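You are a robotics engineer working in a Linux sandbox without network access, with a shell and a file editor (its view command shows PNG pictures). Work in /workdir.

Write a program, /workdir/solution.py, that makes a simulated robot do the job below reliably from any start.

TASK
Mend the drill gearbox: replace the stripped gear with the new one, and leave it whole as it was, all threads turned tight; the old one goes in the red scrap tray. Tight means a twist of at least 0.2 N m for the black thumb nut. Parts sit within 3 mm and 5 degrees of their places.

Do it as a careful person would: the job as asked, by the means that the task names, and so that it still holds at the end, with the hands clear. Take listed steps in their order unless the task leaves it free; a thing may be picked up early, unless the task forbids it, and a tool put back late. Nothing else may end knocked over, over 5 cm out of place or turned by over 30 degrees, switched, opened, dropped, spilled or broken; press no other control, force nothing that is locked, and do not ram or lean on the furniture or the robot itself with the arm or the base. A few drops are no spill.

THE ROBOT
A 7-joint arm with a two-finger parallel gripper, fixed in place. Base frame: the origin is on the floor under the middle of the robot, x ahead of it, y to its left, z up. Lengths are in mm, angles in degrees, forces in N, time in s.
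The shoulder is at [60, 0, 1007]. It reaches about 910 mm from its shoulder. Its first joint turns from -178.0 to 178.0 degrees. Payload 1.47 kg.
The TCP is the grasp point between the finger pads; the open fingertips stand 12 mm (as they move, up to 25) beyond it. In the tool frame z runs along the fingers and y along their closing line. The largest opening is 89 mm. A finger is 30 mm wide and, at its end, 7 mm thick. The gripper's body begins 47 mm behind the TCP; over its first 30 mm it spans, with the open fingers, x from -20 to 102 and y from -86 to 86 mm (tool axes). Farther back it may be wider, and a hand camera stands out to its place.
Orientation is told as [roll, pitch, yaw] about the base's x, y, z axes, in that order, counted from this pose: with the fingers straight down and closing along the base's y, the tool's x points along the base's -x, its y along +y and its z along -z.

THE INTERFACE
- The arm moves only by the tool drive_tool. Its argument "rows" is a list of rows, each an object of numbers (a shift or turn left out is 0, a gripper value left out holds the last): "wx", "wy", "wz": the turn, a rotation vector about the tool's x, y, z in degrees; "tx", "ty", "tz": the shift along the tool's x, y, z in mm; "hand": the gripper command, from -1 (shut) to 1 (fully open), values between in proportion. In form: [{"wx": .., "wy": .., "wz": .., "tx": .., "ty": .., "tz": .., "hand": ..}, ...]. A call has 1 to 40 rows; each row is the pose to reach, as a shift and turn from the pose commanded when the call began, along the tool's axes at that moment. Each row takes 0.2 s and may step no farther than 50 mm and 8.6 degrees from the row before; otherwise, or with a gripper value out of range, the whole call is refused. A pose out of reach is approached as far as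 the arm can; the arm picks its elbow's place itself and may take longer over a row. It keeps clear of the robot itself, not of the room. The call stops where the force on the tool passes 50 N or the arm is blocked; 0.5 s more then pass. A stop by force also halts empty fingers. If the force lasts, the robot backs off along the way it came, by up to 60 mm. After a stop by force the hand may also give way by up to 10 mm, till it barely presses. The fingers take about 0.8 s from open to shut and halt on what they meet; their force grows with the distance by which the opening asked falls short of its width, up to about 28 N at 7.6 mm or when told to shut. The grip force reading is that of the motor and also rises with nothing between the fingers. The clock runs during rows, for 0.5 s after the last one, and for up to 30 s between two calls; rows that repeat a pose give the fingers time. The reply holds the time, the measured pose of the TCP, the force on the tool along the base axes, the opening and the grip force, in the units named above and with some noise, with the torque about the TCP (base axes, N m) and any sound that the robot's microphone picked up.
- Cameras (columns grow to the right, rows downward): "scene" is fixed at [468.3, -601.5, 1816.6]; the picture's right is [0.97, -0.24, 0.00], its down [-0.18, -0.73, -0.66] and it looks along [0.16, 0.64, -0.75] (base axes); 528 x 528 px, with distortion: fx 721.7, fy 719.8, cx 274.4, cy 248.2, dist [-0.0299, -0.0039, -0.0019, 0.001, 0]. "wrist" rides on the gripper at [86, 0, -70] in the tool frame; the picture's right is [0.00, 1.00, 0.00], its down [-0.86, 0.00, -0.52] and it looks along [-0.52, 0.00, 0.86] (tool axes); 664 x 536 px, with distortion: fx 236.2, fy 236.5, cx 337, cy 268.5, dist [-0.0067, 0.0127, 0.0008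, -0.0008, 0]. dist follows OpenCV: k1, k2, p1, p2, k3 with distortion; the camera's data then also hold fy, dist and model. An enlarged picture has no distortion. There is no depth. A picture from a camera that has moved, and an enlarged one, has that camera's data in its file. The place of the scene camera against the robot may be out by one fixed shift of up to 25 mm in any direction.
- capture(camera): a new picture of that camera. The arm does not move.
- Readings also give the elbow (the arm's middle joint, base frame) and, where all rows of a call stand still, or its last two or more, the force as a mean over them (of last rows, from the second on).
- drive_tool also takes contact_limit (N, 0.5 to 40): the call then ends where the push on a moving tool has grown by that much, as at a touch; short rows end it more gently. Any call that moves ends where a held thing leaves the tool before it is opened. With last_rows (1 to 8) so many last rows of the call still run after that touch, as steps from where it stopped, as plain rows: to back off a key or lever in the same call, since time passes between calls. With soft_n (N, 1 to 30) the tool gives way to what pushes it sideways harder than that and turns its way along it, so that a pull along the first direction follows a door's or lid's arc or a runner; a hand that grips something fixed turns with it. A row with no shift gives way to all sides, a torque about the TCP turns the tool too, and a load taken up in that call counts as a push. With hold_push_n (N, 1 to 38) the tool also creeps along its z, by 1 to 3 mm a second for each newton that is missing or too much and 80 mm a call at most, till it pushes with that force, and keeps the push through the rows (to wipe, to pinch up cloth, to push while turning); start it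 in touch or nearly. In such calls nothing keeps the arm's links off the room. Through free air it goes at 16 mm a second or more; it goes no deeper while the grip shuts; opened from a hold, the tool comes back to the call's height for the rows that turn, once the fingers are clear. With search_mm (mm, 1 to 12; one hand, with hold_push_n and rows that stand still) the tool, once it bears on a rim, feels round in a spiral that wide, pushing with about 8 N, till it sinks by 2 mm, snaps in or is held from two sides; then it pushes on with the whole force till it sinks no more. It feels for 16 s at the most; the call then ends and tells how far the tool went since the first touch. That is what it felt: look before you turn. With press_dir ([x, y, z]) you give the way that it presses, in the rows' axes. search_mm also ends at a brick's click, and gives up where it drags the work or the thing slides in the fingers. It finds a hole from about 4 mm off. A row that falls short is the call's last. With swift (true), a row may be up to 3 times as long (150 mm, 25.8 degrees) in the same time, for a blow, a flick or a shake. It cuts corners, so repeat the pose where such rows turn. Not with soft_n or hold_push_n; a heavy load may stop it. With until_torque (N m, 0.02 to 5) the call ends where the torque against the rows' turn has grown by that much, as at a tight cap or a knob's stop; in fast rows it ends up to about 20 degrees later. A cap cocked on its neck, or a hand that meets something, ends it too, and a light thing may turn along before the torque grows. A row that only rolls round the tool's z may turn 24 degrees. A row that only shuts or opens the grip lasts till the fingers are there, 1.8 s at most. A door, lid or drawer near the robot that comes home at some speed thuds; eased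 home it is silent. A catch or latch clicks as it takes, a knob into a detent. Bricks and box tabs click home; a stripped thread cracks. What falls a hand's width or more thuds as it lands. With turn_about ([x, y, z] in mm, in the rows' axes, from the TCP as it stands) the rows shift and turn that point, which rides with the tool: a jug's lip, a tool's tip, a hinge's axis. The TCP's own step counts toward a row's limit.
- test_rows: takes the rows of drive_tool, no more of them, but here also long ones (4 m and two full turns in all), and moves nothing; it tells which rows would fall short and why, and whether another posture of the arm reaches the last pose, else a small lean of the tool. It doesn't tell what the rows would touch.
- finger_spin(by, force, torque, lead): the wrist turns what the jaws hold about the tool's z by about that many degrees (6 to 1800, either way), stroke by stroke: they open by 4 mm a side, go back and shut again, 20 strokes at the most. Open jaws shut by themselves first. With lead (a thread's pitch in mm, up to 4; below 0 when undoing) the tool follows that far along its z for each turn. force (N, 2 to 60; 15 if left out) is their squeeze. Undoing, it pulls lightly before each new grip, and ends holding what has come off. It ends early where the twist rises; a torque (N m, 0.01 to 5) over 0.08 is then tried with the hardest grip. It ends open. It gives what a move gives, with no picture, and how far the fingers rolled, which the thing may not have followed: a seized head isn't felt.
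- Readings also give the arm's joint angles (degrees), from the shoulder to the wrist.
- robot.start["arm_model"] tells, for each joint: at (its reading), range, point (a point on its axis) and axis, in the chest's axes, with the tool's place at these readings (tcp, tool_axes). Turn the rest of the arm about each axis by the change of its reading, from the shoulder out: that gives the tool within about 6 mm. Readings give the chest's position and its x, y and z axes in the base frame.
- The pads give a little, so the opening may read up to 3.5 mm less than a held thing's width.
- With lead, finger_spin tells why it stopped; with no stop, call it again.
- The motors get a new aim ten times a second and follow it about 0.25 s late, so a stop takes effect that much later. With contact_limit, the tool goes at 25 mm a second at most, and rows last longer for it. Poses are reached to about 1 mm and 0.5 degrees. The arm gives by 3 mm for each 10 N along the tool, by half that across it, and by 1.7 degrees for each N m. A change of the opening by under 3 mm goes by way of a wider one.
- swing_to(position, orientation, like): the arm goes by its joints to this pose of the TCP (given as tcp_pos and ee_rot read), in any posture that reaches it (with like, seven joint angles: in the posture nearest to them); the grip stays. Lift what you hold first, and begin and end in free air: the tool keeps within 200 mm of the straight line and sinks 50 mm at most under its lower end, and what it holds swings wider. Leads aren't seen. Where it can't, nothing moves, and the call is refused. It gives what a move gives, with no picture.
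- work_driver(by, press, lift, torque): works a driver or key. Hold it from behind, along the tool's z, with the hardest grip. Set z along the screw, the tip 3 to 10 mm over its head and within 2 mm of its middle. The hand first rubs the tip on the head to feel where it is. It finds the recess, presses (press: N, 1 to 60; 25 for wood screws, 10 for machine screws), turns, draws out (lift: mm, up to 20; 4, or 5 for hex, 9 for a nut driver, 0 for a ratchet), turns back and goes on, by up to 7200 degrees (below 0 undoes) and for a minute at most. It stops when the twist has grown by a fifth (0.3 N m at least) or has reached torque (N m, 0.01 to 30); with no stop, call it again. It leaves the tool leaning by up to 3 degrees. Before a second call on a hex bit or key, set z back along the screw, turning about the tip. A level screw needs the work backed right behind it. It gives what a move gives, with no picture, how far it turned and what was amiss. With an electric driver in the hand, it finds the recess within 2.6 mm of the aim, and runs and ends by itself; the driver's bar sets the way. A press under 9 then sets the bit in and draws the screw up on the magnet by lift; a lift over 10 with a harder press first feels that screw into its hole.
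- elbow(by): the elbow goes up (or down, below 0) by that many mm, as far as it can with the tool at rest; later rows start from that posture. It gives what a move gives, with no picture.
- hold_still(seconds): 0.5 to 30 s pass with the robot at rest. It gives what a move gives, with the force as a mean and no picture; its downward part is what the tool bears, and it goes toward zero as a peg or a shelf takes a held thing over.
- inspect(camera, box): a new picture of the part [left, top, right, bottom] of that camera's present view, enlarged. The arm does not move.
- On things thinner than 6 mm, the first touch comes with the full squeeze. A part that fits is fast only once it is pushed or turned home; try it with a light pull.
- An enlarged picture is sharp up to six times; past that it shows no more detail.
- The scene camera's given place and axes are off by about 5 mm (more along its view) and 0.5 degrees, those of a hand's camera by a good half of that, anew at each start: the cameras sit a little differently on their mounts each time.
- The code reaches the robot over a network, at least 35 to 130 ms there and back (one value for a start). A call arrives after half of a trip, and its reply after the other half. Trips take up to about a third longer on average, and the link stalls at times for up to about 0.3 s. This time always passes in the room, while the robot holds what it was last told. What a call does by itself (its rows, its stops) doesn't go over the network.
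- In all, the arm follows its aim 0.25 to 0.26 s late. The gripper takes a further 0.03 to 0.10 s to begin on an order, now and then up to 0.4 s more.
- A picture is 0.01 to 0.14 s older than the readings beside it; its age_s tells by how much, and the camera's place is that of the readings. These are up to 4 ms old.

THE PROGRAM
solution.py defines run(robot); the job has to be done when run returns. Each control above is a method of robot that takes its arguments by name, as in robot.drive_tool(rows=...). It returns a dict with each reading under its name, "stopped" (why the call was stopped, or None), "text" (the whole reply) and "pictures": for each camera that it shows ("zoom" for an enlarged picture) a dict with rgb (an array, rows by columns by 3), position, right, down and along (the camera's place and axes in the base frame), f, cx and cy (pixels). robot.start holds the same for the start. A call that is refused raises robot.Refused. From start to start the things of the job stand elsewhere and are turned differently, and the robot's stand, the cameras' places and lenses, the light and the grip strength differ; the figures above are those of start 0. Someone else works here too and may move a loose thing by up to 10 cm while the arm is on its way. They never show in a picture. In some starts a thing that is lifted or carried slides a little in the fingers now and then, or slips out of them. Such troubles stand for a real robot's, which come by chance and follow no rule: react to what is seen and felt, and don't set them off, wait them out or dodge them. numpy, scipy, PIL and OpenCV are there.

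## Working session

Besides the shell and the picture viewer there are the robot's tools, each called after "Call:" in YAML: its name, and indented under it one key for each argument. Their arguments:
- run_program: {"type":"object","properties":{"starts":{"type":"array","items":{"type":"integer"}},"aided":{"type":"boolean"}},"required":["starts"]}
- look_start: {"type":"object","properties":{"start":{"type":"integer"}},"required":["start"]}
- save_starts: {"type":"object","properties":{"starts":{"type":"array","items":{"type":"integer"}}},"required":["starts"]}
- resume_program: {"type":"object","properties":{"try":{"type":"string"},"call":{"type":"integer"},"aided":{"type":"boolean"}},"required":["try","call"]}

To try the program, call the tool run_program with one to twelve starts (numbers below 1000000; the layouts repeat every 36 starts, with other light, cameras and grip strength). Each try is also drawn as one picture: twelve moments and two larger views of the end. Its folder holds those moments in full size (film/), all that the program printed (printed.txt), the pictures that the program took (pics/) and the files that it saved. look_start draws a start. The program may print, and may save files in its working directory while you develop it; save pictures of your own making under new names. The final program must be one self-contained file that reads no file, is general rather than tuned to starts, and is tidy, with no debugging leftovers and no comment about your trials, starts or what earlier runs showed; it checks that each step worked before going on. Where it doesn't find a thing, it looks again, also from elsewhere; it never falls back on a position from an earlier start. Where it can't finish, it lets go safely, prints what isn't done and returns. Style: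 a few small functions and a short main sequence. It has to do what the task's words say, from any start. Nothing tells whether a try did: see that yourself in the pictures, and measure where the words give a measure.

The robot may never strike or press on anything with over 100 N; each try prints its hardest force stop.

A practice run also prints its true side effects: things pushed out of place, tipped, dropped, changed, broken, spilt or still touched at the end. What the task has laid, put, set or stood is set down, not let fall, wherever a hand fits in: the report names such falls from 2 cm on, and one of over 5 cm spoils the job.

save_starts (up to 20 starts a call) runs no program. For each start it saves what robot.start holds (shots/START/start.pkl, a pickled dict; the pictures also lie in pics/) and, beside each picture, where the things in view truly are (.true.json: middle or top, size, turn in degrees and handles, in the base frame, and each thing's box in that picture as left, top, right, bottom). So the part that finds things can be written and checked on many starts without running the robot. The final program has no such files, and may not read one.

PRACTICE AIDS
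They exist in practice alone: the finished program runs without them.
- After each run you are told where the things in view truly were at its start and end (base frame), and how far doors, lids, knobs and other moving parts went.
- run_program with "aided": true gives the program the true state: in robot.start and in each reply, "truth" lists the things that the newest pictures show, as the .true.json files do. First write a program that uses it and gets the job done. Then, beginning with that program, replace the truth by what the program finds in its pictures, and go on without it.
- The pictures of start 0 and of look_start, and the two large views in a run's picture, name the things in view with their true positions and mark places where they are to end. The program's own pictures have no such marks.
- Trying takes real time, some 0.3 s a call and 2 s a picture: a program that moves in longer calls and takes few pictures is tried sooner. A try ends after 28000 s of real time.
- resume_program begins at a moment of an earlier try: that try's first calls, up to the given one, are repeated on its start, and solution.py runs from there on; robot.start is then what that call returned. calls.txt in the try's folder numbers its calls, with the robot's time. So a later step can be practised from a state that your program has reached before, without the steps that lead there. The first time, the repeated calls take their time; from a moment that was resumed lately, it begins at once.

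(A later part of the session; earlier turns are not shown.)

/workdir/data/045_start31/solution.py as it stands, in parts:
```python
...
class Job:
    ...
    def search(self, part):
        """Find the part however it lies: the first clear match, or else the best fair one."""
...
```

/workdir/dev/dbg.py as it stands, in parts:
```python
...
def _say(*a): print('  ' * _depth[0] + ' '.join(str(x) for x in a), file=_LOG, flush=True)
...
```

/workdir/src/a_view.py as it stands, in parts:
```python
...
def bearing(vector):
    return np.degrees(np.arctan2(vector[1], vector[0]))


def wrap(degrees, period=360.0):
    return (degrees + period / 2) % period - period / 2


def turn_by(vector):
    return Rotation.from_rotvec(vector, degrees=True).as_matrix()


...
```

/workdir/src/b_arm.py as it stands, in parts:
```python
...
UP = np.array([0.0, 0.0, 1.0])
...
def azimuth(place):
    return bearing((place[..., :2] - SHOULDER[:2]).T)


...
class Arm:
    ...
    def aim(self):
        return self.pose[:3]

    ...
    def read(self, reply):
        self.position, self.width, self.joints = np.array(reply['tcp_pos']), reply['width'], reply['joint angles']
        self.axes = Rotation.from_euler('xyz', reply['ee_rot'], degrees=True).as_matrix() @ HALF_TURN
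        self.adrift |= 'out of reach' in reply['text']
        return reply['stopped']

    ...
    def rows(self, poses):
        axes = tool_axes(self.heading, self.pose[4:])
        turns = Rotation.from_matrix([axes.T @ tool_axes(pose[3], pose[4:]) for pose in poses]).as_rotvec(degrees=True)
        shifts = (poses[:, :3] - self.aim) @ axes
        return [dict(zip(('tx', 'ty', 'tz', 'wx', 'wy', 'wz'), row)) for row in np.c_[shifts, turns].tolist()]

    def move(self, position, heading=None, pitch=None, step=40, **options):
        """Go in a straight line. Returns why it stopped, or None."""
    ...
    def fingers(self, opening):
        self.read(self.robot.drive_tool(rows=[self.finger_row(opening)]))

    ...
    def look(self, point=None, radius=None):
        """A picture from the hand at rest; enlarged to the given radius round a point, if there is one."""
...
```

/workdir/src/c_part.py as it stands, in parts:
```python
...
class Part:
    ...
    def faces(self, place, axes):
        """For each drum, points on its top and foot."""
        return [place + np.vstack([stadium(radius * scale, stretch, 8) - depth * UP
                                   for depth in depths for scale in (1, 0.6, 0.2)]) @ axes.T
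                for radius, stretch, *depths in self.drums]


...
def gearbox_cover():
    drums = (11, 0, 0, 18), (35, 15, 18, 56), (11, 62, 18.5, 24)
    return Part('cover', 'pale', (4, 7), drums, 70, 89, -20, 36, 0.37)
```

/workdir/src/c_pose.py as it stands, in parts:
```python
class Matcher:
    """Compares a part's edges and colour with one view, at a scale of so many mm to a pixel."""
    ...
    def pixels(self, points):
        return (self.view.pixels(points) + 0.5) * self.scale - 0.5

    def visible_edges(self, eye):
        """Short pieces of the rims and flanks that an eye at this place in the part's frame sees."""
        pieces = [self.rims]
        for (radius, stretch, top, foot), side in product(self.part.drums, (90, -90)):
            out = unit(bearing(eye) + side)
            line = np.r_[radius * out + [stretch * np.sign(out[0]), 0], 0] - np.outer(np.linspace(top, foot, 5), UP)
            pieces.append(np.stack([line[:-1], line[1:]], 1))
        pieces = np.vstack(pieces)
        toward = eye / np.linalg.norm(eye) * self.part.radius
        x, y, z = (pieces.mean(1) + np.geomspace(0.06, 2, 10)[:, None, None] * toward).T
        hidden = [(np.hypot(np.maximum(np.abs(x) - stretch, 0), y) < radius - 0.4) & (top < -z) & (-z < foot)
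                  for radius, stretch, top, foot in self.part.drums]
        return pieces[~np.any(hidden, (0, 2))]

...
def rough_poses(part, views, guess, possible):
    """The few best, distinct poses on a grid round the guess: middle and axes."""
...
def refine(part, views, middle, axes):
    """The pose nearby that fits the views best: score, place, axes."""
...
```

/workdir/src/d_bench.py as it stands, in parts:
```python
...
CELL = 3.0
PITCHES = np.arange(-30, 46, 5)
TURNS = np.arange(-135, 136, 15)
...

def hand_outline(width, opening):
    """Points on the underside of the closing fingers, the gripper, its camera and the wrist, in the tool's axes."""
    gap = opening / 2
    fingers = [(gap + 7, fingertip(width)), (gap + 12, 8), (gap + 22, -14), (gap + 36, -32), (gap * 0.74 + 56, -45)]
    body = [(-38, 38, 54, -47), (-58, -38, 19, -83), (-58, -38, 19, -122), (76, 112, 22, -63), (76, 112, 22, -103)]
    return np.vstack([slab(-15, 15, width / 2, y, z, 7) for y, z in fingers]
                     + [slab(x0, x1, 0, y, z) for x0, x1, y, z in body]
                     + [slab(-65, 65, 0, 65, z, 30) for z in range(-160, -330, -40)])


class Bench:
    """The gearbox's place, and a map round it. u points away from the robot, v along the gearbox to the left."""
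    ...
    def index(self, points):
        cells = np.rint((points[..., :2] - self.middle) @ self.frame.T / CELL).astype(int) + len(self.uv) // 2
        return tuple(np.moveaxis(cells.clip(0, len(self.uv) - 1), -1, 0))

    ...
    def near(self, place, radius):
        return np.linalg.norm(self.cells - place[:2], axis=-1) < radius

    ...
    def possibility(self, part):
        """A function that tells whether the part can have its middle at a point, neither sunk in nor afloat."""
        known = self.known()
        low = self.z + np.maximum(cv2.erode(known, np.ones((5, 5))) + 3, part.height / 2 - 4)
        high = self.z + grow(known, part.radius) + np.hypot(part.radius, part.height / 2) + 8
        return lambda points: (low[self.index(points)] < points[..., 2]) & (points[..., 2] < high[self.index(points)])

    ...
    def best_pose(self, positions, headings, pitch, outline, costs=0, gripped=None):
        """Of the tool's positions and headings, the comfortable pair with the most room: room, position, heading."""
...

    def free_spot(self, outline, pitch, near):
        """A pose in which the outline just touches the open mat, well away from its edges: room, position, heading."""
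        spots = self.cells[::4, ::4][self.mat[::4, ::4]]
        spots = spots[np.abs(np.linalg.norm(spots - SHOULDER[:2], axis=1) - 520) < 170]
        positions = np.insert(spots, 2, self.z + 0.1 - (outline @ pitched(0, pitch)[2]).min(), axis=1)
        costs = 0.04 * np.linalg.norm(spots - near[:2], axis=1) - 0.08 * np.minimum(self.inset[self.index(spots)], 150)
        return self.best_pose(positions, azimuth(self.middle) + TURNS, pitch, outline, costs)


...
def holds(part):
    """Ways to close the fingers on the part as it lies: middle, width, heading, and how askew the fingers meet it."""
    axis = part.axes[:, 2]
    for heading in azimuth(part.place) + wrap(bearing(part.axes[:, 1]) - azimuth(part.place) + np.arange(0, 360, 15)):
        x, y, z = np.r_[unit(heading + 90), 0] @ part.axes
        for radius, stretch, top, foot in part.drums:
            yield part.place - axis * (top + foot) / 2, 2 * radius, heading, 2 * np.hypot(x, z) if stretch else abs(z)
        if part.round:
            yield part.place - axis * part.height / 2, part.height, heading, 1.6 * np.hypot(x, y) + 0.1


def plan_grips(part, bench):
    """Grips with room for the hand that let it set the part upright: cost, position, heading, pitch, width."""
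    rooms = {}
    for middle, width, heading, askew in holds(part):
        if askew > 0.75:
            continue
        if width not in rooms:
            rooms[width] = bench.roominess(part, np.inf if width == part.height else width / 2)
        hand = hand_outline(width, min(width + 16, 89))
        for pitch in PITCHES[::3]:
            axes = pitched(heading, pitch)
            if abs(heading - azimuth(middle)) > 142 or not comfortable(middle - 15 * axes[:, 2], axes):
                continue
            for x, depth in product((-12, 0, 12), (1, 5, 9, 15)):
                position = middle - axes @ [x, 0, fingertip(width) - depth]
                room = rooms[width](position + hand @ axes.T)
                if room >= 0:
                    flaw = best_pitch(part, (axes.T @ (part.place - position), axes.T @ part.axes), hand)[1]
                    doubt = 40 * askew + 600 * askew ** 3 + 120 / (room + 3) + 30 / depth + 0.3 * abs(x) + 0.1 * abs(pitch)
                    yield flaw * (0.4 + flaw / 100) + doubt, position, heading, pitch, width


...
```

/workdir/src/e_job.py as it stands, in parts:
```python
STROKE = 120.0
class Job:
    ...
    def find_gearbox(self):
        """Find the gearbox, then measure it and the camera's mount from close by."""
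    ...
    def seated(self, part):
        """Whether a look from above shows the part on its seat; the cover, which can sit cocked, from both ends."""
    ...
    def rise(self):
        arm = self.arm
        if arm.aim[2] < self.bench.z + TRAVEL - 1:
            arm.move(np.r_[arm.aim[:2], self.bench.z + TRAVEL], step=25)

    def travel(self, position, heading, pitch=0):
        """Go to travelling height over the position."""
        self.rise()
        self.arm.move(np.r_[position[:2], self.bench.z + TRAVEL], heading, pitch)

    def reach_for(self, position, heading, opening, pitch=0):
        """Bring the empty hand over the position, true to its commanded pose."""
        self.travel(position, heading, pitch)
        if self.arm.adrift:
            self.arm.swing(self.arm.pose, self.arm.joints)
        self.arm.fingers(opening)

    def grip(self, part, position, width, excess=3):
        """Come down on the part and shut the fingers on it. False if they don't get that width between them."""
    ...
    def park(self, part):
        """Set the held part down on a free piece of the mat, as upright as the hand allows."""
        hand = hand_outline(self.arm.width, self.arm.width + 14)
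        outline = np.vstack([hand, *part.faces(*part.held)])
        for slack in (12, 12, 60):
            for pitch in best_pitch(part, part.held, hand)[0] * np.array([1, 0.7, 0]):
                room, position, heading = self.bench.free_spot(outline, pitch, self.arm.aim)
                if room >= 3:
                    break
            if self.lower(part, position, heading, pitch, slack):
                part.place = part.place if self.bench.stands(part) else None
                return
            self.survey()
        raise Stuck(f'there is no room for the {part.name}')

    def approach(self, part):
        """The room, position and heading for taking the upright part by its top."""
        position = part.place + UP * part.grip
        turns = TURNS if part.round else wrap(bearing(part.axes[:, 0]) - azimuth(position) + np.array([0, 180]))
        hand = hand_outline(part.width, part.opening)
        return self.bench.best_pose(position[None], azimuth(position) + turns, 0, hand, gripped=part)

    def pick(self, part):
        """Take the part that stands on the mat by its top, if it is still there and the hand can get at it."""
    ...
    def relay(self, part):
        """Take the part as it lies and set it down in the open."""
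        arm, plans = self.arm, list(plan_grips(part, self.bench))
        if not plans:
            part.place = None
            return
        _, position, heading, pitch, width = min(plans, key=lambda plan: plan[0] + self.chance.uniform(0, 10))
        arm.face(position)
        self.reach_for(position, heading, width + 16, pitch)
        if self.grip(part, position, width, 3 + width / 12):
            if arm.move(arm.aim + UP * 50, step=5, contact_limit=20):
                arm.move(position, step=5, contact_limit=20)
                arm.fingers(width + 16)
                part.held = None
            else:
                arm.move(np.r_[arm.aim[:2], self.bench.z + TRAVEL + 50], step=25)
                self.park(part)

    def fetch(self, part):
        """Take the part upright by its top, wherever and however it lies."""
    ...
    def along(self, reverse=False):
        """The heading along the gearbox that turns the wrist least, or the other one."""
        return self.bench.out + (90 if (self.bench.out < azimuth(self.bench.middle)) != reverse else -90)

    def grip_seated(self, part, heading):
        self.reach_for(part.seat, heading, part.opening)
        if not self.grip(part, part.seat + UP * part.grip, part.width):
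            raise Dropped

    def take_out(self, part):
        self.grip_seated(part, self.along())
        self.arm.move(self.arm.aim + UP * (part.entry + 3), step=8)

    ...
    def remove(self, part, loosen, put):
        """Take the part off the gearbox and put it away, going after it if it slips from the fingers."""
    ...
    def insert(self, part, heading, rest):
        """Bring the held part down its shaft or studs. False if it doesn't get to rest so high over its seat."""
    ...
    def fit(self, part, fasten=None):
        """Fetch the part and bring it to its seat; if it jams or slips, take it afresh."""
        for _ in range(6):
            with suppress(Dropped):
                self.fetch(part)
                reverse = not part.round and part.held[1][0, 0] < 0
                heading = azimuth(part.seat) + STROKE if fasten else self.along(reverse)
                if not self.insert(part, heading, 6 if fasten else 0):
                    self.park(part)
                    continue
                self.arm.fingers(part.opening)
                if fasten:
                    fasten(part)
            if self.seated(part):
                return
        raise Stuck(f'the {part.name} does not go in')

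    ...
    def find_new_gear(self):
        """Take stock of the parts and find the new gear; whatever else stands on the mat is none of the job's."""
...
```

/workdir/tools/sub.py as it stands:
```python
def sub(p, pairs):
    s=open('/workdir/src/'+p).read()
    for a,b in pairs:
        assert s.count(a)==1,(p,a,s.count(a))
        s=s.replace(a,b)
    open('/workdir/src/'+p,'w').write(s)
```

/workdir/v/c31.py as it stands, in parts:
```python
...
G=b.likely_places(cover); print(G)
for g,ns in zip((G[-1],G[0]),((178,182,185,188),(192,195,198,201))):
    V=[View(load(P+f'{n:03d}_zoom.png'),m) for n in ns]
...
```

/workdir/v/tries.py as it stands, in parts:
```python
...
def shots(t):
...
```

View /workdir/view/m.png

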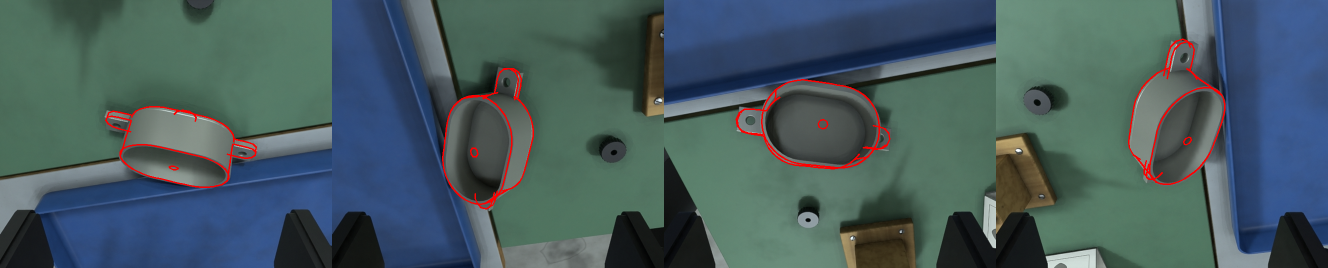

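```bash
cd /workdir; python3 - <<'E'
exec(open('/workdir/tools/sub.py').read())
sub('d_bench.py',[
("PITCHES = np.arange(-30, 46, 5)","PITCHES = np.arange(-45, 46, 5)"),
("2 * np.hypot(x, z) if stretch else abs(z)","np.hypot(2 * x, z) if stretch else abs(z)"),
('''    def free_spot(self, outline, pitch, near):
        """A pose in which the outline just touches the open mat, well away from its edges: room, position, heading."""
''','''    def free_spot(self, outline, pitch, pose):
        """Room, position and heading near the pose where the outline just touches the open mat, well inside it."""
'''),
("""        costs = 0.04 * np.linalg.norm(spots - near[:2], axis=1) - 0.08 * np.minimum(self.inset[self.index(spots)], 150)
        return self.best_pose(positions, azimuth(self.middle) + TURNS, pitch, outline, costs)
""","""        headings = azimuth(self.middle) + TURNS
        costs = 0.06 * np.linalg.norm(spots - pose[:2], axis=1) - 0.08 * np.minimum(self.inset[self.index(spots)], 150)
        return self.best_pose(positions, headings, pitch, outline, costs + 0.05 * np.abs(headings - pose[3])[:, None])
"""),
("hand = hand_outline(width, min(width + 16, 89))","hand = hand_outline(width, wide_for(width))"),
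("def hand_outline(","""def wide_for(width):
    \"\"\"The opening with which the fingers go round a part that may lie askew.\"\"\"
    return min(1.1 * width + 14, 89)


def hand_outline("""),
])
sub('e_job.py',[
("self.bench.free_spot(outline, pitch, self.arm.aim)","self.bench.free_spot(outline, pitch, self.arm.pose)"),
("""        turns = TURNS if part.round else wrap(bearing(part.axes[:, 0]) - azimuth(position) + np.array([0, 180]))
        hand = hand_outline(part.width, part.opening)
        return self.bench.best_pose(position[None], azimuth(position) + turns, 0, hand, gripped=part)
""","""        turns = TURNS if part.round else wrap(bearing(part.axes[:, 0]) - azimuth(position) + np.array([0, 180]))
        headings, hand = azimuth(position) + turns, hand_outline(part.width, part.opening)
        costs = 0.03 * np.abs(headings - self.seat_heading(part))[:, None]
        return self.bench.best_pose(position[None], headings, 0, hand, costs, part)
"""),
("""        self.reach_for(position, heading, width + 16, pitch)
        if self.grip(part, position, width, 3 + width / 12):""","""        self.reach_for(position, heading, wide_for(width), pitch)
        if self.grip(part, position, width, 2.5 + width / 8):"""),
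("""                arm.fingers(width + 16)
""","""                arm.fingers(wide_for(width))
"""),
("""    def grip_seated(self, part, heading):""","""    def seat_heading(self, part, reverse=False):
        return azimuth(part.seat) + STROKE if part in self.nuts else self.along(reverse)

    def grip_seated(self, part, heading):"""),
("""                heading = azimuth(part.seat) + STROKE if fasten else self.along(reverse)
                if not self.insert(part, heading, 6 if fasten else 0):""","""                if not self.insert(part, self.seat_heading(part, reverse), 6 if fasten else 0):"""),
])
E
cat > dev/cover.py <<'E'


# ---- practice only: the cover is let fall on purpose and fetched again ----
def run(robot):
    job = Job(robot); job.find_gearbox(); job.find_new_gear()
    bench, arm, cover = job.bench, job.arm, job.cover
    rng = np.random.default_rng(int(abs(arm.mount.sum()) * 1e6))
    for nut in job.nuts: job.remove(nut, job.unscrew, job.park)
    job.take_out(cover)
    for n in range(4):
        outline = np.vstack([hand_outline(arm.width, arm.width + 14), *cover.faces(*cover.held)])
        _, position, heading = bench.free_spot(outline, 0, arm.pose)
        job.travel(position, heading)
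        if n: arm.move(position + UP * rng.uniform(110, 175))
        arm.fingers(89); robot.hold_still(seconds=2); cover.held = None; _say('DROP', arm.position); arm.look()
        try: job.fetch(cover); _say('RESULT ok')
        except Dropped: job.seated(cover); job.fetch(cover); _say('RESULT ok')
        except Stuck as e: _say('RESULT', e); print(n, e); return
        job.rise(); arm.move(np.r_[bench.middle, arm.aim[2]], job.along())
    job.park(cover)
E
./build.sh dev/cover.py dev/dbg.py; sed -i 's/^for g,ns in zip((G\[-1\],G\[0\]),((178,182,185,188),/for g,ns in zip((G[0],),(/; s/(192,195,198,201)))/(192,195,198,201),))/' v/c31.py;  python3 v/c31.py | sed 's/np.float64//g; s/np.int64//g; s/array//g' | tail -n +3
```

```text
t 48.72768998146057
0.23 [573.3  374.74 767.68] [-0.3  -0.49 -0.82] [ 0.92 -0.37 -0.12]
0.16 [571.87 367.55 766.03] [-0.3  -0.67 -0.68] [ 0.92 -0.4  -0.02]
0.10 [579.17 384.85 780.63] [0.29 0.51 0.81] [-0.88  0.47  0.02]
0.06 [572.66 368.86 777.76] [-0.23 -0.96  0.14] [ 0.73 -0.27 -0.63]
0.02 [575.77 371.88 784.04] [-0.01 -0.69  0.72] [ 0.84 -0.39 -0.37]
```

Call:
run_program:
  starts: [252,253,254,255,256,257,258,259,260,261]
  aided: true

```text
start 252: the program ran to its end; ended at 677 s after 308 calls; force stops 0; side effects: gb cover was dropped, not set down; picture: runs/046_start252/film.png
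truly, at the start (base frame, mm): new gear middle [606.0, 314.0, 754.0], turned -102.0 degrees; gearbox cover middle [715.0, 180.0, 858.0], turned -90.0 degrees; black thumb nut middle [715.0, 241.0, 875.0], turned -90.0 degrees; black thumb nut middle [715.0, 119.0, 875.0], turned -90.0 degrees; scrap top [615.0, 0.0, 744.0], turned -87.0 degrees; red scrap tray middle [615.0, 0.0, 752.0], turned -87.0 degrees; dry cell middle [640.0, -160.0, 765.0], turned -65.0 degrees
truly, at the end (base frame, mm): new gear middle [606.0, 314.0, 754.0], turned -102.0 degrees; double gear middle [715.0, 162.0, 837.0], turned -90.0 degrees; nylon bush middle [715.0, 196.0, 852.0], turned -90.0 degrees; gearbox cover middle [602.0, 138.0, 768.0], turned -30.0 degrees; black thumb nut middle [588.0, 223.0, 747.0], turned -90.0 degrees; black thumb nut middle [734.0, 6.0, 747.0], turned 152.0 degrees; stripped gear middle [715.0, 196.0, 832.0], turned -90.0 degrees; scrap top [615.0, 0.0, 744.0], turned -87.0 degrees; red scrap tray middle [615.0, 0.0, 752.0], turned -87.0 degrees; dry cell middle [640.0, -160.0, 765.0], turned -65.0 degrees; dry cell middle [730.0, -155.0, 765.0], turned -90.0 degrees; gearbox leaflet middle [943.0, 119.0, 873.0], turned -73.0 degrees; lamp head middle [625.0, -250.0, 758.0], turned 90.0 degrees; lamp handle middle [780.0, -240.0, 794.0], turned -78.0 degrees

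start 253: the program ran to its end; ended at 375 s after 175 calls; force stops 0; side effects: gb cover on the floor; picture: runs/046_start253/film.png
truly, at the start (base frame, mm): new gear middle [854.0, 97.0, 754.0], turned -167.0 degrees; gearbox cover middle [715.0, 130.0, 858.0], turned -90.0 degrees; black thumb nut middle [715.0, 191.0, 875.0], turned -90.0 degrees; black thumb nut middle [715.0, 69.0, 875.0], turned -90.0 degrees; scrap top [615.0, -50.0, 744.0], turned -87.0 degrees; dry cell middle [640.0, -210.0, 765.0], turned -65.0 degrees
truly, at the end (base frame, mm): new gear middle [854.0, 97.0, 754.0], turned -167.0 degrees; double gear middle [715.0, 112.0, 837.0], turned -90.0 degrees; nylon bush middle [715.0, 146.0, 852.0], turned -90.0 degrees; black thumb nut middle [637.0, 256.0, 747.0], turned -94.0 degrees; black thumb nut middle [734.0, -56.0, 747.0], turned 150.0 degrees; stripped gear middle [715.0, 146.0, 832.0], turned -90.0 degrees; scrap top [615.0, -50.0, 744.0], turned -87.0 degrees; red scrap tray middle [615.0, -50.0, 752.0], turned -87.0 degrees; gearbox leaflet middle [1011.0, 160.0, 873.0], turned -89.0 degrees; dry cell middle [730.0, -205.0, 765.0], turned -90.0 degrees; dry cell middle [640.0, -210.0, 765.0], turned -65.0 degrees; lamp handle middle [780.0, -290.0, 794.0], turned -78.0 degrees; lamp head middle [625.0, -300.0, 758.0], turned 90.0 degrees
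0 the cover was not found

start 254: the program ran to its end; ended at 948 s after 373 calls; force stops 0; side effects: none; picture: runs/046_start254/film.png
truly, at the start (base frame, mm): new gear middle [670.0, 58.0, 754.0], turned -96.0 degrees; gearbox cover middle [665.0, 230.0, 858.0], turned -90.0 degrees; black thumb nut middle [665.0, 291.0, 875.0], turned -90.0 degrees; black thumb nut middle [665.0, 169.0, 875.0], turned -90.0 degrees; scrap top [565.0, 50.0, 744.0], turned -87.0 degrees; red scrap tray middle [565.0, 50.0, 752.0], turned -87.0 degrees
truly, at the end (base frame, mm): new gear middle [670.0, 58.0, 754.0], turned -96.0 degrees; double gear middle [665.0, 212.0, 837.0], turned -90.0 degrees; nylon bush middle [665.0, 246.0, 852.0], turned -90.0 degrees; gearbox cover middle [590.0, 283.0, 812.0], turned -65.0 degrees; black thumb nut middle [587.0, 356.0, 747.0], turned -92.0 degrees; black thumb nut middle [720.0, 9.0, 747.0], turned -84.0 degrees; stripped gear middle [665.0, 246.0, 832.0], turned -90.0 degrees; scrap top [565.0, 50.0, 744.0], turned -87.0 degrees; gearbox leaflet middle [858.0, 173.0, 873.0], turned -79.0 degrees; red scrap tray middle [565.0, 50.0, 752.0], turned -87.0 degrees; dry cell middle [680.0, -105.0, 765.0], turned -90.0 degrees; dry cell middle [590.0, -110.0, 765.0], turned -65.0 degrees
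0 the cover was not found

start 255: the program ran to its end; ended at 662 s after 303 calls; force stops 0; side effects: gb cover was dropped, not set down; picture: runs/046_start255/film.png
truly, at the start (base frame, mm): new gear middle [732.0, 18.0, 754.0], turned -97.0 degrees; gearbox cover middle [665.0, 230.0, 858.0], turned -90.0 degrees; black thumb nut middle [665.0, 291.0, 875.0], turned -90.0 degrees; black thumb nut middle [665.0, 169.0, 875.0], turned -90.0 degrees; scrap top [565.0, 50.0, 744.0], turned -87.0 degrees; lamp head middle [575.0, -200.0, 758.0], turned 90.0 degrees; reflector middle [545.0, -290.0, 748.0], turned 90.0 degrees; dry cell middle [590.0, -110.0, 765.0], turned -65.0 degrees
truly, at the end (base frame, mm): new gear middle [732.0, 18.0, 754.0], turned -97.0 degrees; double gear middle [665.0, 212.0, 837.0], turned -90.0 degrees; nylon bush middle [665.0, 246.0, 852.0], turned -90.0 degrees; gearbox cover middle [551.0, 177.0, 768.0], turned -39.0 degrees; black thumb nut middle [588.0, 357.0, 747.0], turned -92.0 degrees; black thumb nut middle [671.0, 68.0, 747.0], turned -83.0 degrees; stripped gear middle [665.0, 246.0, 832.0], turned -90.0 degrees; red scrap tray middle [565.0, 50.0, 752.0], turned -87.0 degrees; dry cell middle [680.0, -105.0, 765.0], turned -90.0 degrees; lamp head middle [575.0, -200.0, 758.0], turned 90.0 degrees; gearbox leaflet middle [952.0, 251.0, 873.0], turned -89.0 degrees; lamp handle middle [730.0, -190.0, 794.0], turned -78.0 degrees

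start 256: the program ran to its end; ended at 794 s after 350 calls; force stops 0; side effects: gb cover was dropped, not set down; picture: runs/046_start256/film.png
truly, at the start (base frame, mm): new gear middle [639.0, -121.0, 754.0], turned -17.0 degrees; gearbox cover middle [615.0, 80.0, 858.0], turned -90.0 degrees; black thumb nut middle [615.0, 141.0, 875.0], turned -90.0 degrees; black thumb nut middle [615.0, 19.0, 875.0], turned -90.0 degrees; scrap top [515.0, -100.0, 744.0], turned -87.0 degrees; lamp head middle [525.0, -350.0, 758.0], turned 90.0 degrees; dry cell middle [540.0, -260.0, 765.0], turned -65.0 degrees; reflector middle [495.0, -440.0, 748.0], turned 90.0 degrees; dry cell middle [630.0, -255.0, 765.0], turned -90.0 degrees; lamp handle middle [680.0, -340.0, 794.0], turned -78.0 degrees; red scrap tray middle [515.0, -100.0, 752.0], turned -87.0 degrees
truly, at the end (base frame, mm): new gear middle [639.0, -121.0, 754.0], turned -17.0 degrees; double gear middle [615.0, 62.0, 837.0], turned -90.0 degrees; nylon bush middle [615.0, 96.0, 852.0], turned -90.0 degrees; gearbox cover middle [623.0, 242.0, 768.0], turned -143.0 degrees; black thumb nut middle [537.0, 206.0, 747.0], turned -97.0 degrees; black thumb nut middle [489.0, 16.0, 747.0], turned -97.0 degrees; stripped gear middle [615.0, 96.0, 832.0], turned -90.0 degrees; scrap top [515.0, -100.0, 744.0], turned -87.0 degrees; gearbox leaflet middle [811.0, 59.0, 873.0], turned -89.0 degrees; red scrap tray middle [515.0, -100.0, 752.0], turned -87.0 degrees; dry cell middle [630.0, -255.0, 765.0], turned -90.0 degrees; dry cell middle [540.0, -260.0, 765.0], turned -65.0 degrees
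3 the cover was not found

start 257: the program ran to its end; ended at 1160 s after 491 calls; force stops 0; side effects: gb cover was dropped, not set down; picture: runs/046_start257/film.png
truly, at the start (base frame, mm): new gear middle [637.0, 8.0, 754.0], turned -66.0 degrees; gearbox cover middle [615.0, 180.0, 858.0], turned -90.0 degrees; black thumb nut middle [615.0, 241.0, 875.0], turned -90.0 degrees; black thumb nut middle [615.0, 119.0, 875.0], turned -90.0 degrees; scrap top [515.0, 0.0, 744.0], turned -87.0 degrees; red scrap tray middle [515.0, 0.0, 752.0], turned -87.0 degrees; dry cell middle [540.0, -160.0, 765.0], turned -65.0 degrees
truly, at the end (base frame, mm): new gear middle [637.0, 8.0, 754.0], turned -66.0 degrees; double gear middle [615.0, 162.0, 837.0], turned -90.0 degrees; nylon bush middle [615.0, 196.0, 852.0], turned -90.0 degrees; gearbox cover middle [609.0, 343.0, 768.0], turned -132.0 degrees; black thumb nut middle [537.0, 306.0, 747.0], turned -94.0 degrees; black thumb nut middle [681.0, -42.0, 747.0], turned 155.0 degrees; stripped gear middle [615.0, 196.0, 832.0], turned -90.0 degrees; scrap top [515.0, 0.0, 744.0], turned -87.0 degrees; gearbox leaflet middle [852.0, 182.0, 873.0], turned -78.0 degrees; blue tray middle [570.0, 630.0, 760.0], turned -90.0 degrees; red scrap tray middle [515.0, 0.0, 752.0], turned -87.0 degrees

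start 258: the program ran to its end; ended at 722 s after 300 calls; force stops 0; side effects: gb cover on the floor; gb cover was dropped, not set down; picture: runs/046_start258/film.png
truly, at the start (base frame, mm): new gear middle [496.0, 461.0, 754.0], turned 122.0 degrees; gearbox cover middle [415.0, 530.0, 858.0], turned -90.0 degrees; black thumb nut middle [415.0, 591.0, 875.0], turned -90.0 degrees; black thumb nut middle [415.0, 469.0, 875.0], turned -90.0 degrees; scrap top [418.0, 296.0, 744.0], turned -152.0 degrees; dry cell middle [340.0, 190.0, 765.0], turned -65.0 degrees; lamp head middle [325.0, 100.0, 758.0], turned 90.0 degrees; lamp handle middle [480.0, 110.0, 794.0], turned -78.0 degrees; reflector middle [295.0, 10.0, 748.0], turned 90.0 degrees; dry cell middle [430.0, 195.0, 765.0], turned -90.0 degrees
truly, at the end (base frame, mm): new gear middle [496.0, 461.0, 754.0], turned 122.0 degrees; double gear middle [415.0, 512.0, 837.0], turned -90.0 degrees; nylon bush middle [415.0, 546.0, 852.0], turned -90.0 degrees; gearbox cover middle [364.0, 1070.0, 35.0], turned -11.0 degrees; black thumb nut middle [325.0, 633.0, 747.0], turned -105.0 degrees; black thumb nut middle [337.0, 379.0, 747.0], turned -83.0 degrees; stripped gear middle [415.0, 546.0, 832.0], turned -90.0 degrees; gearbox leaflet middle [666.0, 553.0, 873.0], turned -89.0 degrees; red scrap tray middle [418.0, 296.0, 752.0], turned -152.0 degrees; dry cell middle [430.0, 195.0, 765.0], turned -90.0 degrees; dry cell middle [340.0, 190.0, 765.0], turned -65.0 degrees; lamp handle middle [480.0, 110.0, 794.0], turned -78.0 degrees; lamp head middle [325.0, 100.0, 758.0], turned 90.0 degrees
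1 the cover was not found

start 259: the program ran to its end; ended at 1114 s after 506 calls; force stops 0; side effects: gb cover was dropped, not set down; picture: runs/046_start259/film.png
truly, at the start (base frame, mm): new gear middle [593.0, -492.0, 754.0], turned 88.0 degrees; gearbox cover middle [597.0, -343.0, 858.0], turned -135.0 degrees; black thumb nut middle [641.0, -300.0, 875.0], turned -135.0 degrees; black thumb nut middle [554.0, -386.0, 875.0], turned -135.0 degrees; scrap top [431.0, -523.0, 744.0], turned -43.0 degrees; dry cell middle [304.0, -530.0, 765.0], turned -110.0 degrees; lamp head middle [230.0, -583.0, 758.0], turned 45.0 degrees; reflector middle [145.0, -626.0, 748.0], turned 45.0 degrees
truly, at the end (base frame, mm): new gear middle [593.0, -492.0, 754.0], turned 88.0 degrees; gearbox cover middle [555.0, -224.0, 768.0], turned 87.0 degrees; black thumb nut middle [691.0, -207.0, 747.0], turned -117.0 degrees; black thumb nut middle [437.0, -411.0, 747.0], turned 89.0 degrees; red scrap tray middle [431.0, -523.0, 752.0], turned -43.0 degrees; gearbox leaflet middle [807.0, -532.0, 873.0], turned -128.0 degrees; blue tray middle [884.0, 7.0, 760.0], turned -135.0 degrees; dry cell middle [371.0, -591.0, 765.0], turned -135.0 degrees

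start 260: the program ran to its end; ended at 689 s after 322 calls; force stops 0; side effects: gb cover was dropped, not set down; picture: runs/046_start260/film.png
truly, at the start (base frame, mm): new gear middle [450.0, -9.0, 754.0], turned -110.0 degrees; gearbox cover middle [565.0, 80.0, 858.0], turned -90.0 degrees; black thumb nut middle [565.0, 141.0, 875.0], turned -90.0 degrees; black thumb nut middle [565.0, 19.0, 875.0], turned -90.0 degrees; scrap top [696.0, 7.0, 744.0], turned 175.0 degrees; dry cell middle [490.0, -260.0, 765.0], turned -65.0 degrees; lamp head middle [475.0, -350.0, 758.0], turned 90.0 degrees; dry cell middle [580.0, -255.0, 765.0], turned -90.0 degrees
truly, at the end (base frame, mm): new gear middle [450.0, -9.0, 754.0], turned -110.0 degrees; double gear middle [565.0, 62.0, 837.0], turned -90.0 degrees; nylon bush middle [565.0, 96.0, 852.0], turned -90.0 degrees; gearbox cover middle [679.0, 194.0, 768.0], turned 84.0 degrees; black thumb nut middle [487.0, 206.0, 747.0], turned -95.0 degrees; black thumb nut middle [536.0, -82.0, 747.0], turned -96.0 degrees; stripped gear middle [565.0, 96.0, 832.0], turned -90.0 degrees; scrap top [702.0, 19.0, 744.0], turned 168.0 degrees; red scrap tray middle [702.0, 19.0, 752.0], turned 168.0 degrees; gearbox leaflet middle [874.0, 80.0, 873.0], turned -90.0 degrees; blue tray middle [520.0, 530.0, 760.0], turned -90.0 degrees

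start 261: the program ran to its end; ended at 737 s after 335 calls; force stops 0; side effects: gb cover was dropped, not set down; picture: runs/046_start261/film.png
truly, at the start (base frame, mm): new gear middle [627.0, 153.0, 754.0], turned 71.0 degrees; gearbox cover middle [565.0, 280.0, 858.0], turned -90.0 degrees; black thumb nut middle [565.0, 341.0, 875.0], turned -90.0 degrees; black thumb nut middle [565.0, 219.0, 875.0], turned -90.0 degrees; scrap top [507.0, 125.0, 744.0], turned -103.0 degrees
truly, at the end (base frame, mm): new gear middle [627.0, 153.0, 754.0], turned 71.0 degrees; double gear middle [565.0, 262.0, 837.0], turned -90.0 degrees; nylon bush middle [565.0, 296.0, 852.0], turned -90.0 degrees; gearbox cover middle [451.0, 322.0, 768.0], turned -46.0 degrees; black thumb nut middle [487.0, 407.0, 747.0], turned -94.0 degrees; black thumb nut middle [608.0, 70.0, 747.0], turned -81.0 degrees; stripped gear middle [565.0, 296.0, 832.0], turned -90.0 degrees; scrap top [507.0, 125.0, 744.0], turned -103.0 degrees; red scrap tray middle [507.0, 125.0, 752.0], turned -103.0 degrees; gearbox leaflet middle [775.0, 193.0, 873.0], turned -90.0 degrees; dry cell middle [490.0, -60.0, 765.0], turned -65.0 degrees; dry cell middle [580.0, -55.0, 765.0], turned -90.0 degrees; blue tray middle [520.0, 730.0, 760.0], turned -90.0 degrees
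```

```bash
cd /workdir
cat > tools/cov.py <<'E'
import sys,re,glob
for d in sorted(glob.glob(f'/workdir/runs/{sys.argv[1]}_*')):
    L=open(d+'/log.txt').read().split('\n'); out=[]; want=False; on=False; last=''
    for i,l in enumerate(L):
        t=re.search(r"\('gearbox cove', \[(.*?)\], (\S+), (\w+)\)",l)
        if t: last=f"({t[1].replace('.0','').replace(' ','')} t{t[3]})"
        if l.strip().startswith('DROP'): out.append('\n  DROP h%d'%(float(re.findall(r'[-\d.]+',l)[2])-776)); on=True; want=True
        if not on: continue
        if t and want: out.append(last); want=False
        if '> search' in l: want=len(out)>2 and not out[-2].startswith('\n')
        m=re.search(r'= locate .* score (\S+) middle \[(.*?)\] tilt (\d+)',l)
        if m and float(m[1])>0.1: out.append('L%s t%s'%(m[1],m[3]))
        m=re.search(r'> grip \(\., cover, .*\], ([\d.]+)(, [\d.]+)?\)',l)
        if m and m[2]: out.append('g'+m[1])
        if '< grip False' in l: out.append('MISS')
        m=re.search(r'> lower \(.*\], ([-\d.]+), ([-\d.]+)',l)
        if m: out.append('p'+m[2].split('.')[0])
        if 'RESULT' in l: out.append(l.strip()[7:22])
    print(d[-8:],' '.join(out))
E
python3 tools/cov.py 046 | cut -c1-260
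```

```text
start252 
  DROP h177 (600,137,768 t0) L0.36 t3 ok 
  DROP h139 (747,-66,768 t0) L0.38 t8 ok 
  DROP h169 (600,127,768 t0) L0.36 t8 ok 
  DROP h152 (747,-66,768 t0) L0.38 t7 ok p0
start253 
  DROP h175 (735,111,35 t90) the cover was n
start254 
  DROP h174 (548,199,768 t0) L0.32 t154 g70 p-45 (567,207,768 t0) L0.39 t6 g22 p0 (522,285,768 t0) L0.14 t28 L0.25 t169 g70 p-45 (590,283,812 t86) the cover was n
start255 
  DROP h174 (550,177,768 t0) L0.39 t1 ok 
  DROP h171 (538,298,768 t0) L0.41 t2 ok 
  DROP h126 (551,176,768 t0) L0.37 t3 ok 
  DROP h148 (548,285,768 t0) L0.40 t7 ok p0
start256 
  DROP h175 (448,133,768 t0) L0.38 t3 g22 p0 ok 
  DROP h145 (623,245,768 t0) L0.37 t7 ok 
  DROP h155 (507,93,768 t0) L0.35 t5 ok 
  DROP h162 (623,242,768 t0) the cover was n
start257 
  DROP h173 (498,139,768 t0) L0.32 t163 g70 p-45 (505,170,768 t0) L0.39 t8 g22 MISS (469,238,768 t0) L0.40 t3 g22 p0 ok 
  DROP h143 (621,342,768 t0) L0.38 t0 ok 
  DROP h110 (477,131,768 t0) L0.39 t5 g70 p-15 (488,244,768 t0) L0.26 t22 g22 p20 (616,348,768 t0) L0.37 t9 ok 
  DROP h172 (498,145,768 t0) L0.38 t1 ok p0
start258 
  DROP h173 (280,410,768 t0) L0.38 t2 ok 
  DROP h167 (297,535,768 t0) L0.26 t171 g70 p-45 (364,1070,35 t90) the cover was n
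start259 
  DROP h175 (556,-225,768 t0) L0.30 t158 g70 p-45 (619,-227,796 t48) L0.19 t47 g70 p30 g22 p0 g22 p0 ok 
  DROP h145 (434,-345,768 t0) L0.39 t2 ok 
  DROP h131 (555,-224,768 t0) L0.35 t3 ok 
  DROP h149 (476,-328,768 t0) L0.37 t9 ok p0
start260 
  DROP h172 (678,159,768 t0) L0.38 t2 ok 
  DROP h143 (633,-80,768 t0) L0.37 t5 g22 p0 ok 
  DROP h162 (671,216,768 t0) L0.39 t11 ok 
  DROP h111 (566,-159,768 t0) L0.40 t1 ok p0
start261 
  DROP h174 (456,320,768 t0) L0.36 t2 ok 
  DROP h133 (571,444,768 t0) L0.36 t12 (600,453,768 t0) L0.36 t8 ok 
  DROP h129 (454,323,768 t0) L0.37 t1 ok 
  DROP h139 (585,462,768 t0) L0.37 t8 ok p0
```

```bash
cd /workdir; for s in 254 256 257 258 259; do cp -r runs/046_start$s data/ 2>/dev/null; done; ls runs/046_start254/pics | wc -l; for s in 254 257 258 259; do grep -n -B3 "= locate cover" runs/046_start$s/log.txt | grep -E "locate|inspect" | sed -E "s/\[\(.*\('gearbox cove', ([^)]*)\).*/\1/; s/ +/ /g" | head -4 | cut -c1-170; done; grep -n -E "likely|locate cover" runs/046_start256/log.txt | tail -8 | sed -E 's/ +/ /g' | cut -c1-200
```

```text
158
160- #147 inspect [548.0, 199.0, 768.0], -146.0, 0
162- #150 inspect [548.0, 199.0, 768.0], -146.0, 0
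163: = locate cover guess [535.99 196.99 768.42] -> score 0.32 middle [549.17 195.67 764.84] tilt 154
203- #186 inspect [567.0, 207.0, 768.0], -63.0, 0
164- #151 inspect [498.0, 139.0, 768.0], -131.0, 0
166- #154 inspect [498.0, 139.0, 768.0], -131.0, 0
167: = locate cover guess [497.87 122.79 768.1 ] -> score 0.32 middle [497.62 136.02 764.17] tilt 163
207- #190 inspect [505.0, 170.0, 768.0], -87.0, 0
160- #147 inspect [280.0, 410.0, 768.0], -112.0, 0
162- #150 inspect [280.0, 410.0, 768.0], -112.0, 0
163: = locate cover guess [279.4 392.07 767.64] -> score 0.38 middle [279.99 408.85 768.54] tilt 2
219- #191 inspect [297.0, 535.0, 768.0], -51.0, 0
256- #232 inspect [556.0, -225.0, 768.0], -95.0, 0
258- #235 inspect [556.0, -225.0, 768.0], -95.0, 0
259: = locate cover guess [ 563.6 -215.57 767.65] -> score 0.30 middle [ 558.22 -226.94 764.08] tilt 158
265- #244 inspect [556.0, -225.0, 768.0], -95.0, 0
312: = likely (., cover) -> ([501.2 107.57 768.53], [615.11 80.17 850.53])
321: = locate cover guess [501.2 107.57 768.53] -> score 0.35 middle [506.43 94.69 770.29] tilt 5
372: = likely (., cover) -> ([618.73 260.16 768.53], [615.11 80.17 850.53])
381: = locate cover guess [618.73 260.16 768.53] -> score -1.00 middle [618.73 260.16 740.53] tilt 0
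390: = locate cover guess [615.11 80.17 850.53] -> score 0.06 middle [637.13 81.73 849.47] tilt 42
399: = likely (., cover) -> ([618.73 260.16 768.53], [615.11 80.17 850.53])
408: = locate cover guess [618.73 260.16 768.53] -> score -1.00 middle [618.73 260.16 740.53] tilt 0
417: = locate cover guess [615.11 80.17 850.53] -> score 0.06 middle [635.19 82.2 847.07] tilt 41
```

```bash
cd /workdir; cat > v/cc.py <<'E'
exec(open('/workdir/v/tries.py').read())
def cases(t):
    S,n=shots(t); b=Bench(np.array(n[6:8]),n[8]+90,n[9]); L=open(f'/workdir/{"data" if os.path.exists("/workdir/data/"+t) else "runs"}/{t}/log.txt').read().split('\n')
    for i,l in enumerate(L):
        m=re.search(r'= locate cover guess \[(.*?)\] -> score (\S+) .* tilt (\d+)',l)
        if not m: continue
        ks=[int(k) for k in re.findall(r'#(\d+) inspect',' '.join(L[i-9:i]))][-4:]
        tr=[x for k in ks for x in S[k][1] if 'cover' in x['name']]
        yield ks[-1],b,np.array(m[1].split(),float),[S[k][0] for k in ks],(tr[-1] if tr else None),float(m[2]),int(m[3])
def draw(part,V,p,a,sc=.5):
    ims=[]
    for v in V:
        im=v.picture['rgb'].copy(); M=Matcher(part,v,p,3)
        for e in v.pixels(p+M.visible_edges((v.position-p)@a)@a.T): cv2.line(im,tuple(np.int32(e[0])),tuple(np.int32(e[1])),(255,0,0),2)
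        ims.append(cv2.resize(im,(332,268),interpolation=cv2.INTER_AREA))
    return np.hstack(ims)
E
cat > v/cc1.py <<'E'
exec(open('/workdir/v/cc.py').read())
cover=gearbox_cover(); rows=[]
for t,k0 in (('046_start254',150),('046_start256',None)):
    C=list(cases(t)); k,b,g,V,tr,s,tl=[c for c in C if c[0]==k0][0] if k0 else [c for c in C if c[5]==-1][0]
    print(t,k,g,tr['centre'],tr['yaw'])
    for mid,ax in rough_poses(cover,V,g,b.possibility(cover)):
        s,p,a=refine(cover,V,mid,ax); print('  rough',mid,ax[:,2],ax[:,0],'-> %.2f'%s,p-a[:,2]*28,a[:,2],b.possibility(cover)(p-a[:,2]*28))
    ax=turn_by([0,0,tr['yaw']+0]); s,p,a=refine(cover,V,np.array(tr['centre']),ax); print('  from truth %.2f'%s,p-a[:,2]*28,a[:,2],a[:,0])
    rows.append(draw(cover,V,p,a))
cv2.imwrite('/workdir/view/m.png',np.vstack(rows)[:,:,::-1])
E
python3 v/cc1.py
```

```text
046_start254 150 [535.99 196.99 768.42] [548.0, 199.0, 768.0] -146.0
  rough [552.34 202.44 768.42] [ 0.1   0.18 -0.98] [-0.86 -0.48 -0.18] -> 0.32 [547.18 204.67 755.41] [ 0.07  0.34 -0.94] False
  rough [546.89 196.99 768.42] [-0.1  -0.18 -0.98] [ 0.86  0.48 -0.18] -> 0.29 [545.98 194.06 758.91] [-0.14 -0.16 -0.98] False
  rough [546.89 194.27 768.42] [ 0.05 -0.59 -0.81] [ 0.83  0.48 -0.29] -> 0.31 [549.4  194.25 764.39] [ 0.05 -0.4  -0.92] False
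  rough [546.89 202.44 768.42] [-0.16  0.57 -0.81] [-0.87 -0.47 -0.15] -> 0.33 [546.72 204.1  760.75] [-0.03  0.44 -0.9 ] False
  rough [552.34 199.72 768.42] [ 0.35 -0.2  -0.91] [0.83 0.52 0.2 ] -> 0.29 [550.74 192.53 759.25] [ 0.11 -0.38 -0.92] False
  rough [544.16 199.72 768.42] [-0.35  0.2  -0.91] [-0.83 -0.52  0.2 ] -> 0.32 [546.65 203.82 761.34] [ 0.    0.43 -0.9 ] False
  from truth 0.35 [548.11 197.34 768.98] [-0.04  0.06  1.  ] [-0.82 -0.57 -0.  ]
046_start256 304 [618.73 260.16 768.53] [623.0, 242.0, 768.0] -143.0
  rough [626.9  246.54 768.53] [ 0.1   0.18 -0.98] [-0.86 -0.48 -0.18] -> 0.31 [623.34 247.28 752.86] [ 0.07  0.19 -0.98] False
  rough [621.46 243.81 768.53] [ 0.05  0.59 -0.81] [-0.76 -0.5  -0.42] -> 0.31 [621.39 246.07 762.09] [-0.03  0.39 -0.92] False
  rough [624.18 235.64 768.53] [-0.1  -0.18 -0.98] [ 0.86  0.48 -0.18] -> 0.28 [621.59 235.42 760.12] [-0.14 -0.22 -0.97] False
  rough [621.46 243.81 768.53] [-0.35  0.47 -0.81] [-0.8 -0.6 -0. ] -> 0.27 [622.03 244.8  763.96] [-0.1   0.52 -0.85] False
  rough [624.18 241.09 768.53] [ 0.35 -0.2  -0.91] [0.83 0.52 0.2 ] -> 0.28 [624.72 244.84 751.75] [ 0.11  0.12 -0.99] False
  rough [629.63 246.54 768.53] [ 0.43  0.4  -0.81] [-0.75 -0.34 -0.57] -> 0.31 [624.19 247.52 753.64] [ 0.08  0.19 -0.98] False
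  from truth 0.36 [623.34 242.45 768.42] [-0.03 -0.02  1.  ] [-0.8  -0.6  -0.04]
```

View /workdir/view/m.png

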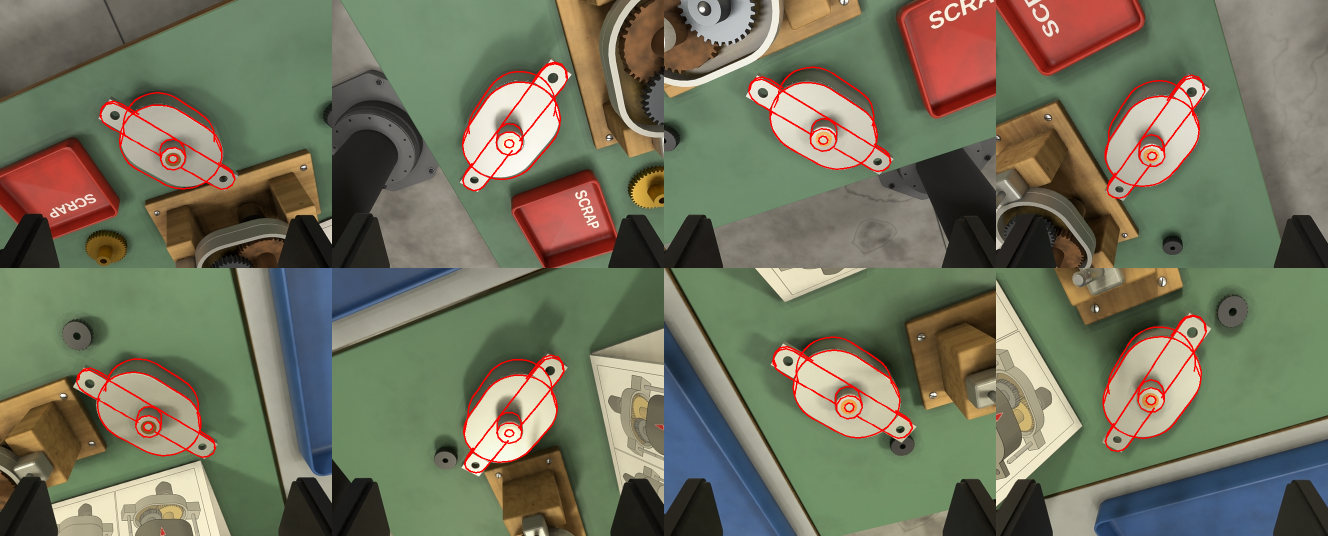

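```bash
cd /workdir; python3 - <<'E'
exec(open('/workdir/tools/sub.py').read())
sub('c_pose.py',[("np.geomspace(0.06, 2, 10)[:, None, None]","np.r_[0, np.geomspace(0.06, 2, 10)][:, None, None]")])
E
cat > v/cc2.py <<'E'
exec(open('/workdir/v/cc.py').read())
cv2.setNumThreads(1)
cover=gearbox_cover()
for t in sys.argv[1:]:
    for k,b,g,V,tr,s0,tl in cases(t):
        if tr is None: continue
        near=np.linalg.norm(np.array(tr['centre'])-g)<60
        if not near or (tl<15 and s0>0.3 and k>160): continue
        R=sorted([refine(cover,V,*p) for p in rough_poses(cover,V,g,b.possibility(cover))],key=lambda r:-r[0])
        print(t[-3:],k,'truth',tr['centre'][2],tr.get('tilt'),'was',s0,tl,'|',' '.join('%.2f/t%.0f/e%.0f/low%.0f%s'%(s,np.degrees(np.arccos(a[2,2].clip(-1,1))),np.linalg.norm(p-a[:,2]*28-tr['centre']),np.vstack(cover.faces(p,a))[:,2].min()-b.z,'' if b.possibility(cover)(p-a[:,2]*28) else 'x') for s,p,a in R),flush=True)
E
(OMP_NUM_THREADS=1 python3 v/cc2.py 046_start254 046_start256 046_start258 > view/a.txt 2>&1 &) ; OMP_NUM_THREADS=1 timeout 570 python3 v/cc2.py 046_start257 046_start259 > view/b.txt 2>&1; cat view/a.txt view/b.txt
```

```text
254 150 truth 768.0 0 was 0.32 154 | 0.43/t4/e1/low-2 0.41/t18/e3/low-8 0.40/t17/e4/low-8 0.32/t155/e7/low-7x 0.31/t157/e5/low-7x 0.31/t161/e13/low-14x
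254 242 truth 768.0 0 was 0.14 28 | 0.41/t6/e4/low-1 0.41/t7/e2/low-3 0.37/t19/e6/low-4 0.31/t156/e7/low-7x 0.30/t156/e5/low-6x 0.27/t160/e16/low-16x
254 276 truth 768.0 0 was 0.25 169 | 0.43/t3/e2/low-1 0.42/t10/e3/low-4 0.32/t156/e8/low-9x 0.30/t157/e5/low-5 0.29/t158/e7/low-7x 0.19/t29/e12/low-10
257 154 truth 768.0 0 was 0.32 163 | 0.44/t1/e2/low0 0.44/t3/e3/low-1 0.44/t4/e2/low-1 0.32/t165/e4/low-5 0.31/t166/e6/low4 0.30/t165/e3/low-3
257 379 truth 768.0 0 was 0.26 22 | 0.44/t8/e2/low-4 0.34/t21/e3/low-10 0.31/t155/e7/low-9 0.30/t168/e16/low-17x 0.30/t153/e7/low-8x 0.27/t162/e7/low-10x
259 235 truth 768.0 0 was 0.3 158 | 0.42/t10/e3/low-7 0.32/t149/e7/low-8x 0.30/t158/e5/low-6 0.29/t164/e18/low-18x 0.26/t158/e11/low-14x 0.24/t144/e4/low-5
259 286 truth 796.0 48 was 0.19 47 | 0.24/t46/e1/low2 0.18/t134/e19/low-14 0.16/t134/e18/low-12 0.15/t139/e18/low-12 0.04/t155/e26/low4 0.00/t113/e3/low-10
```

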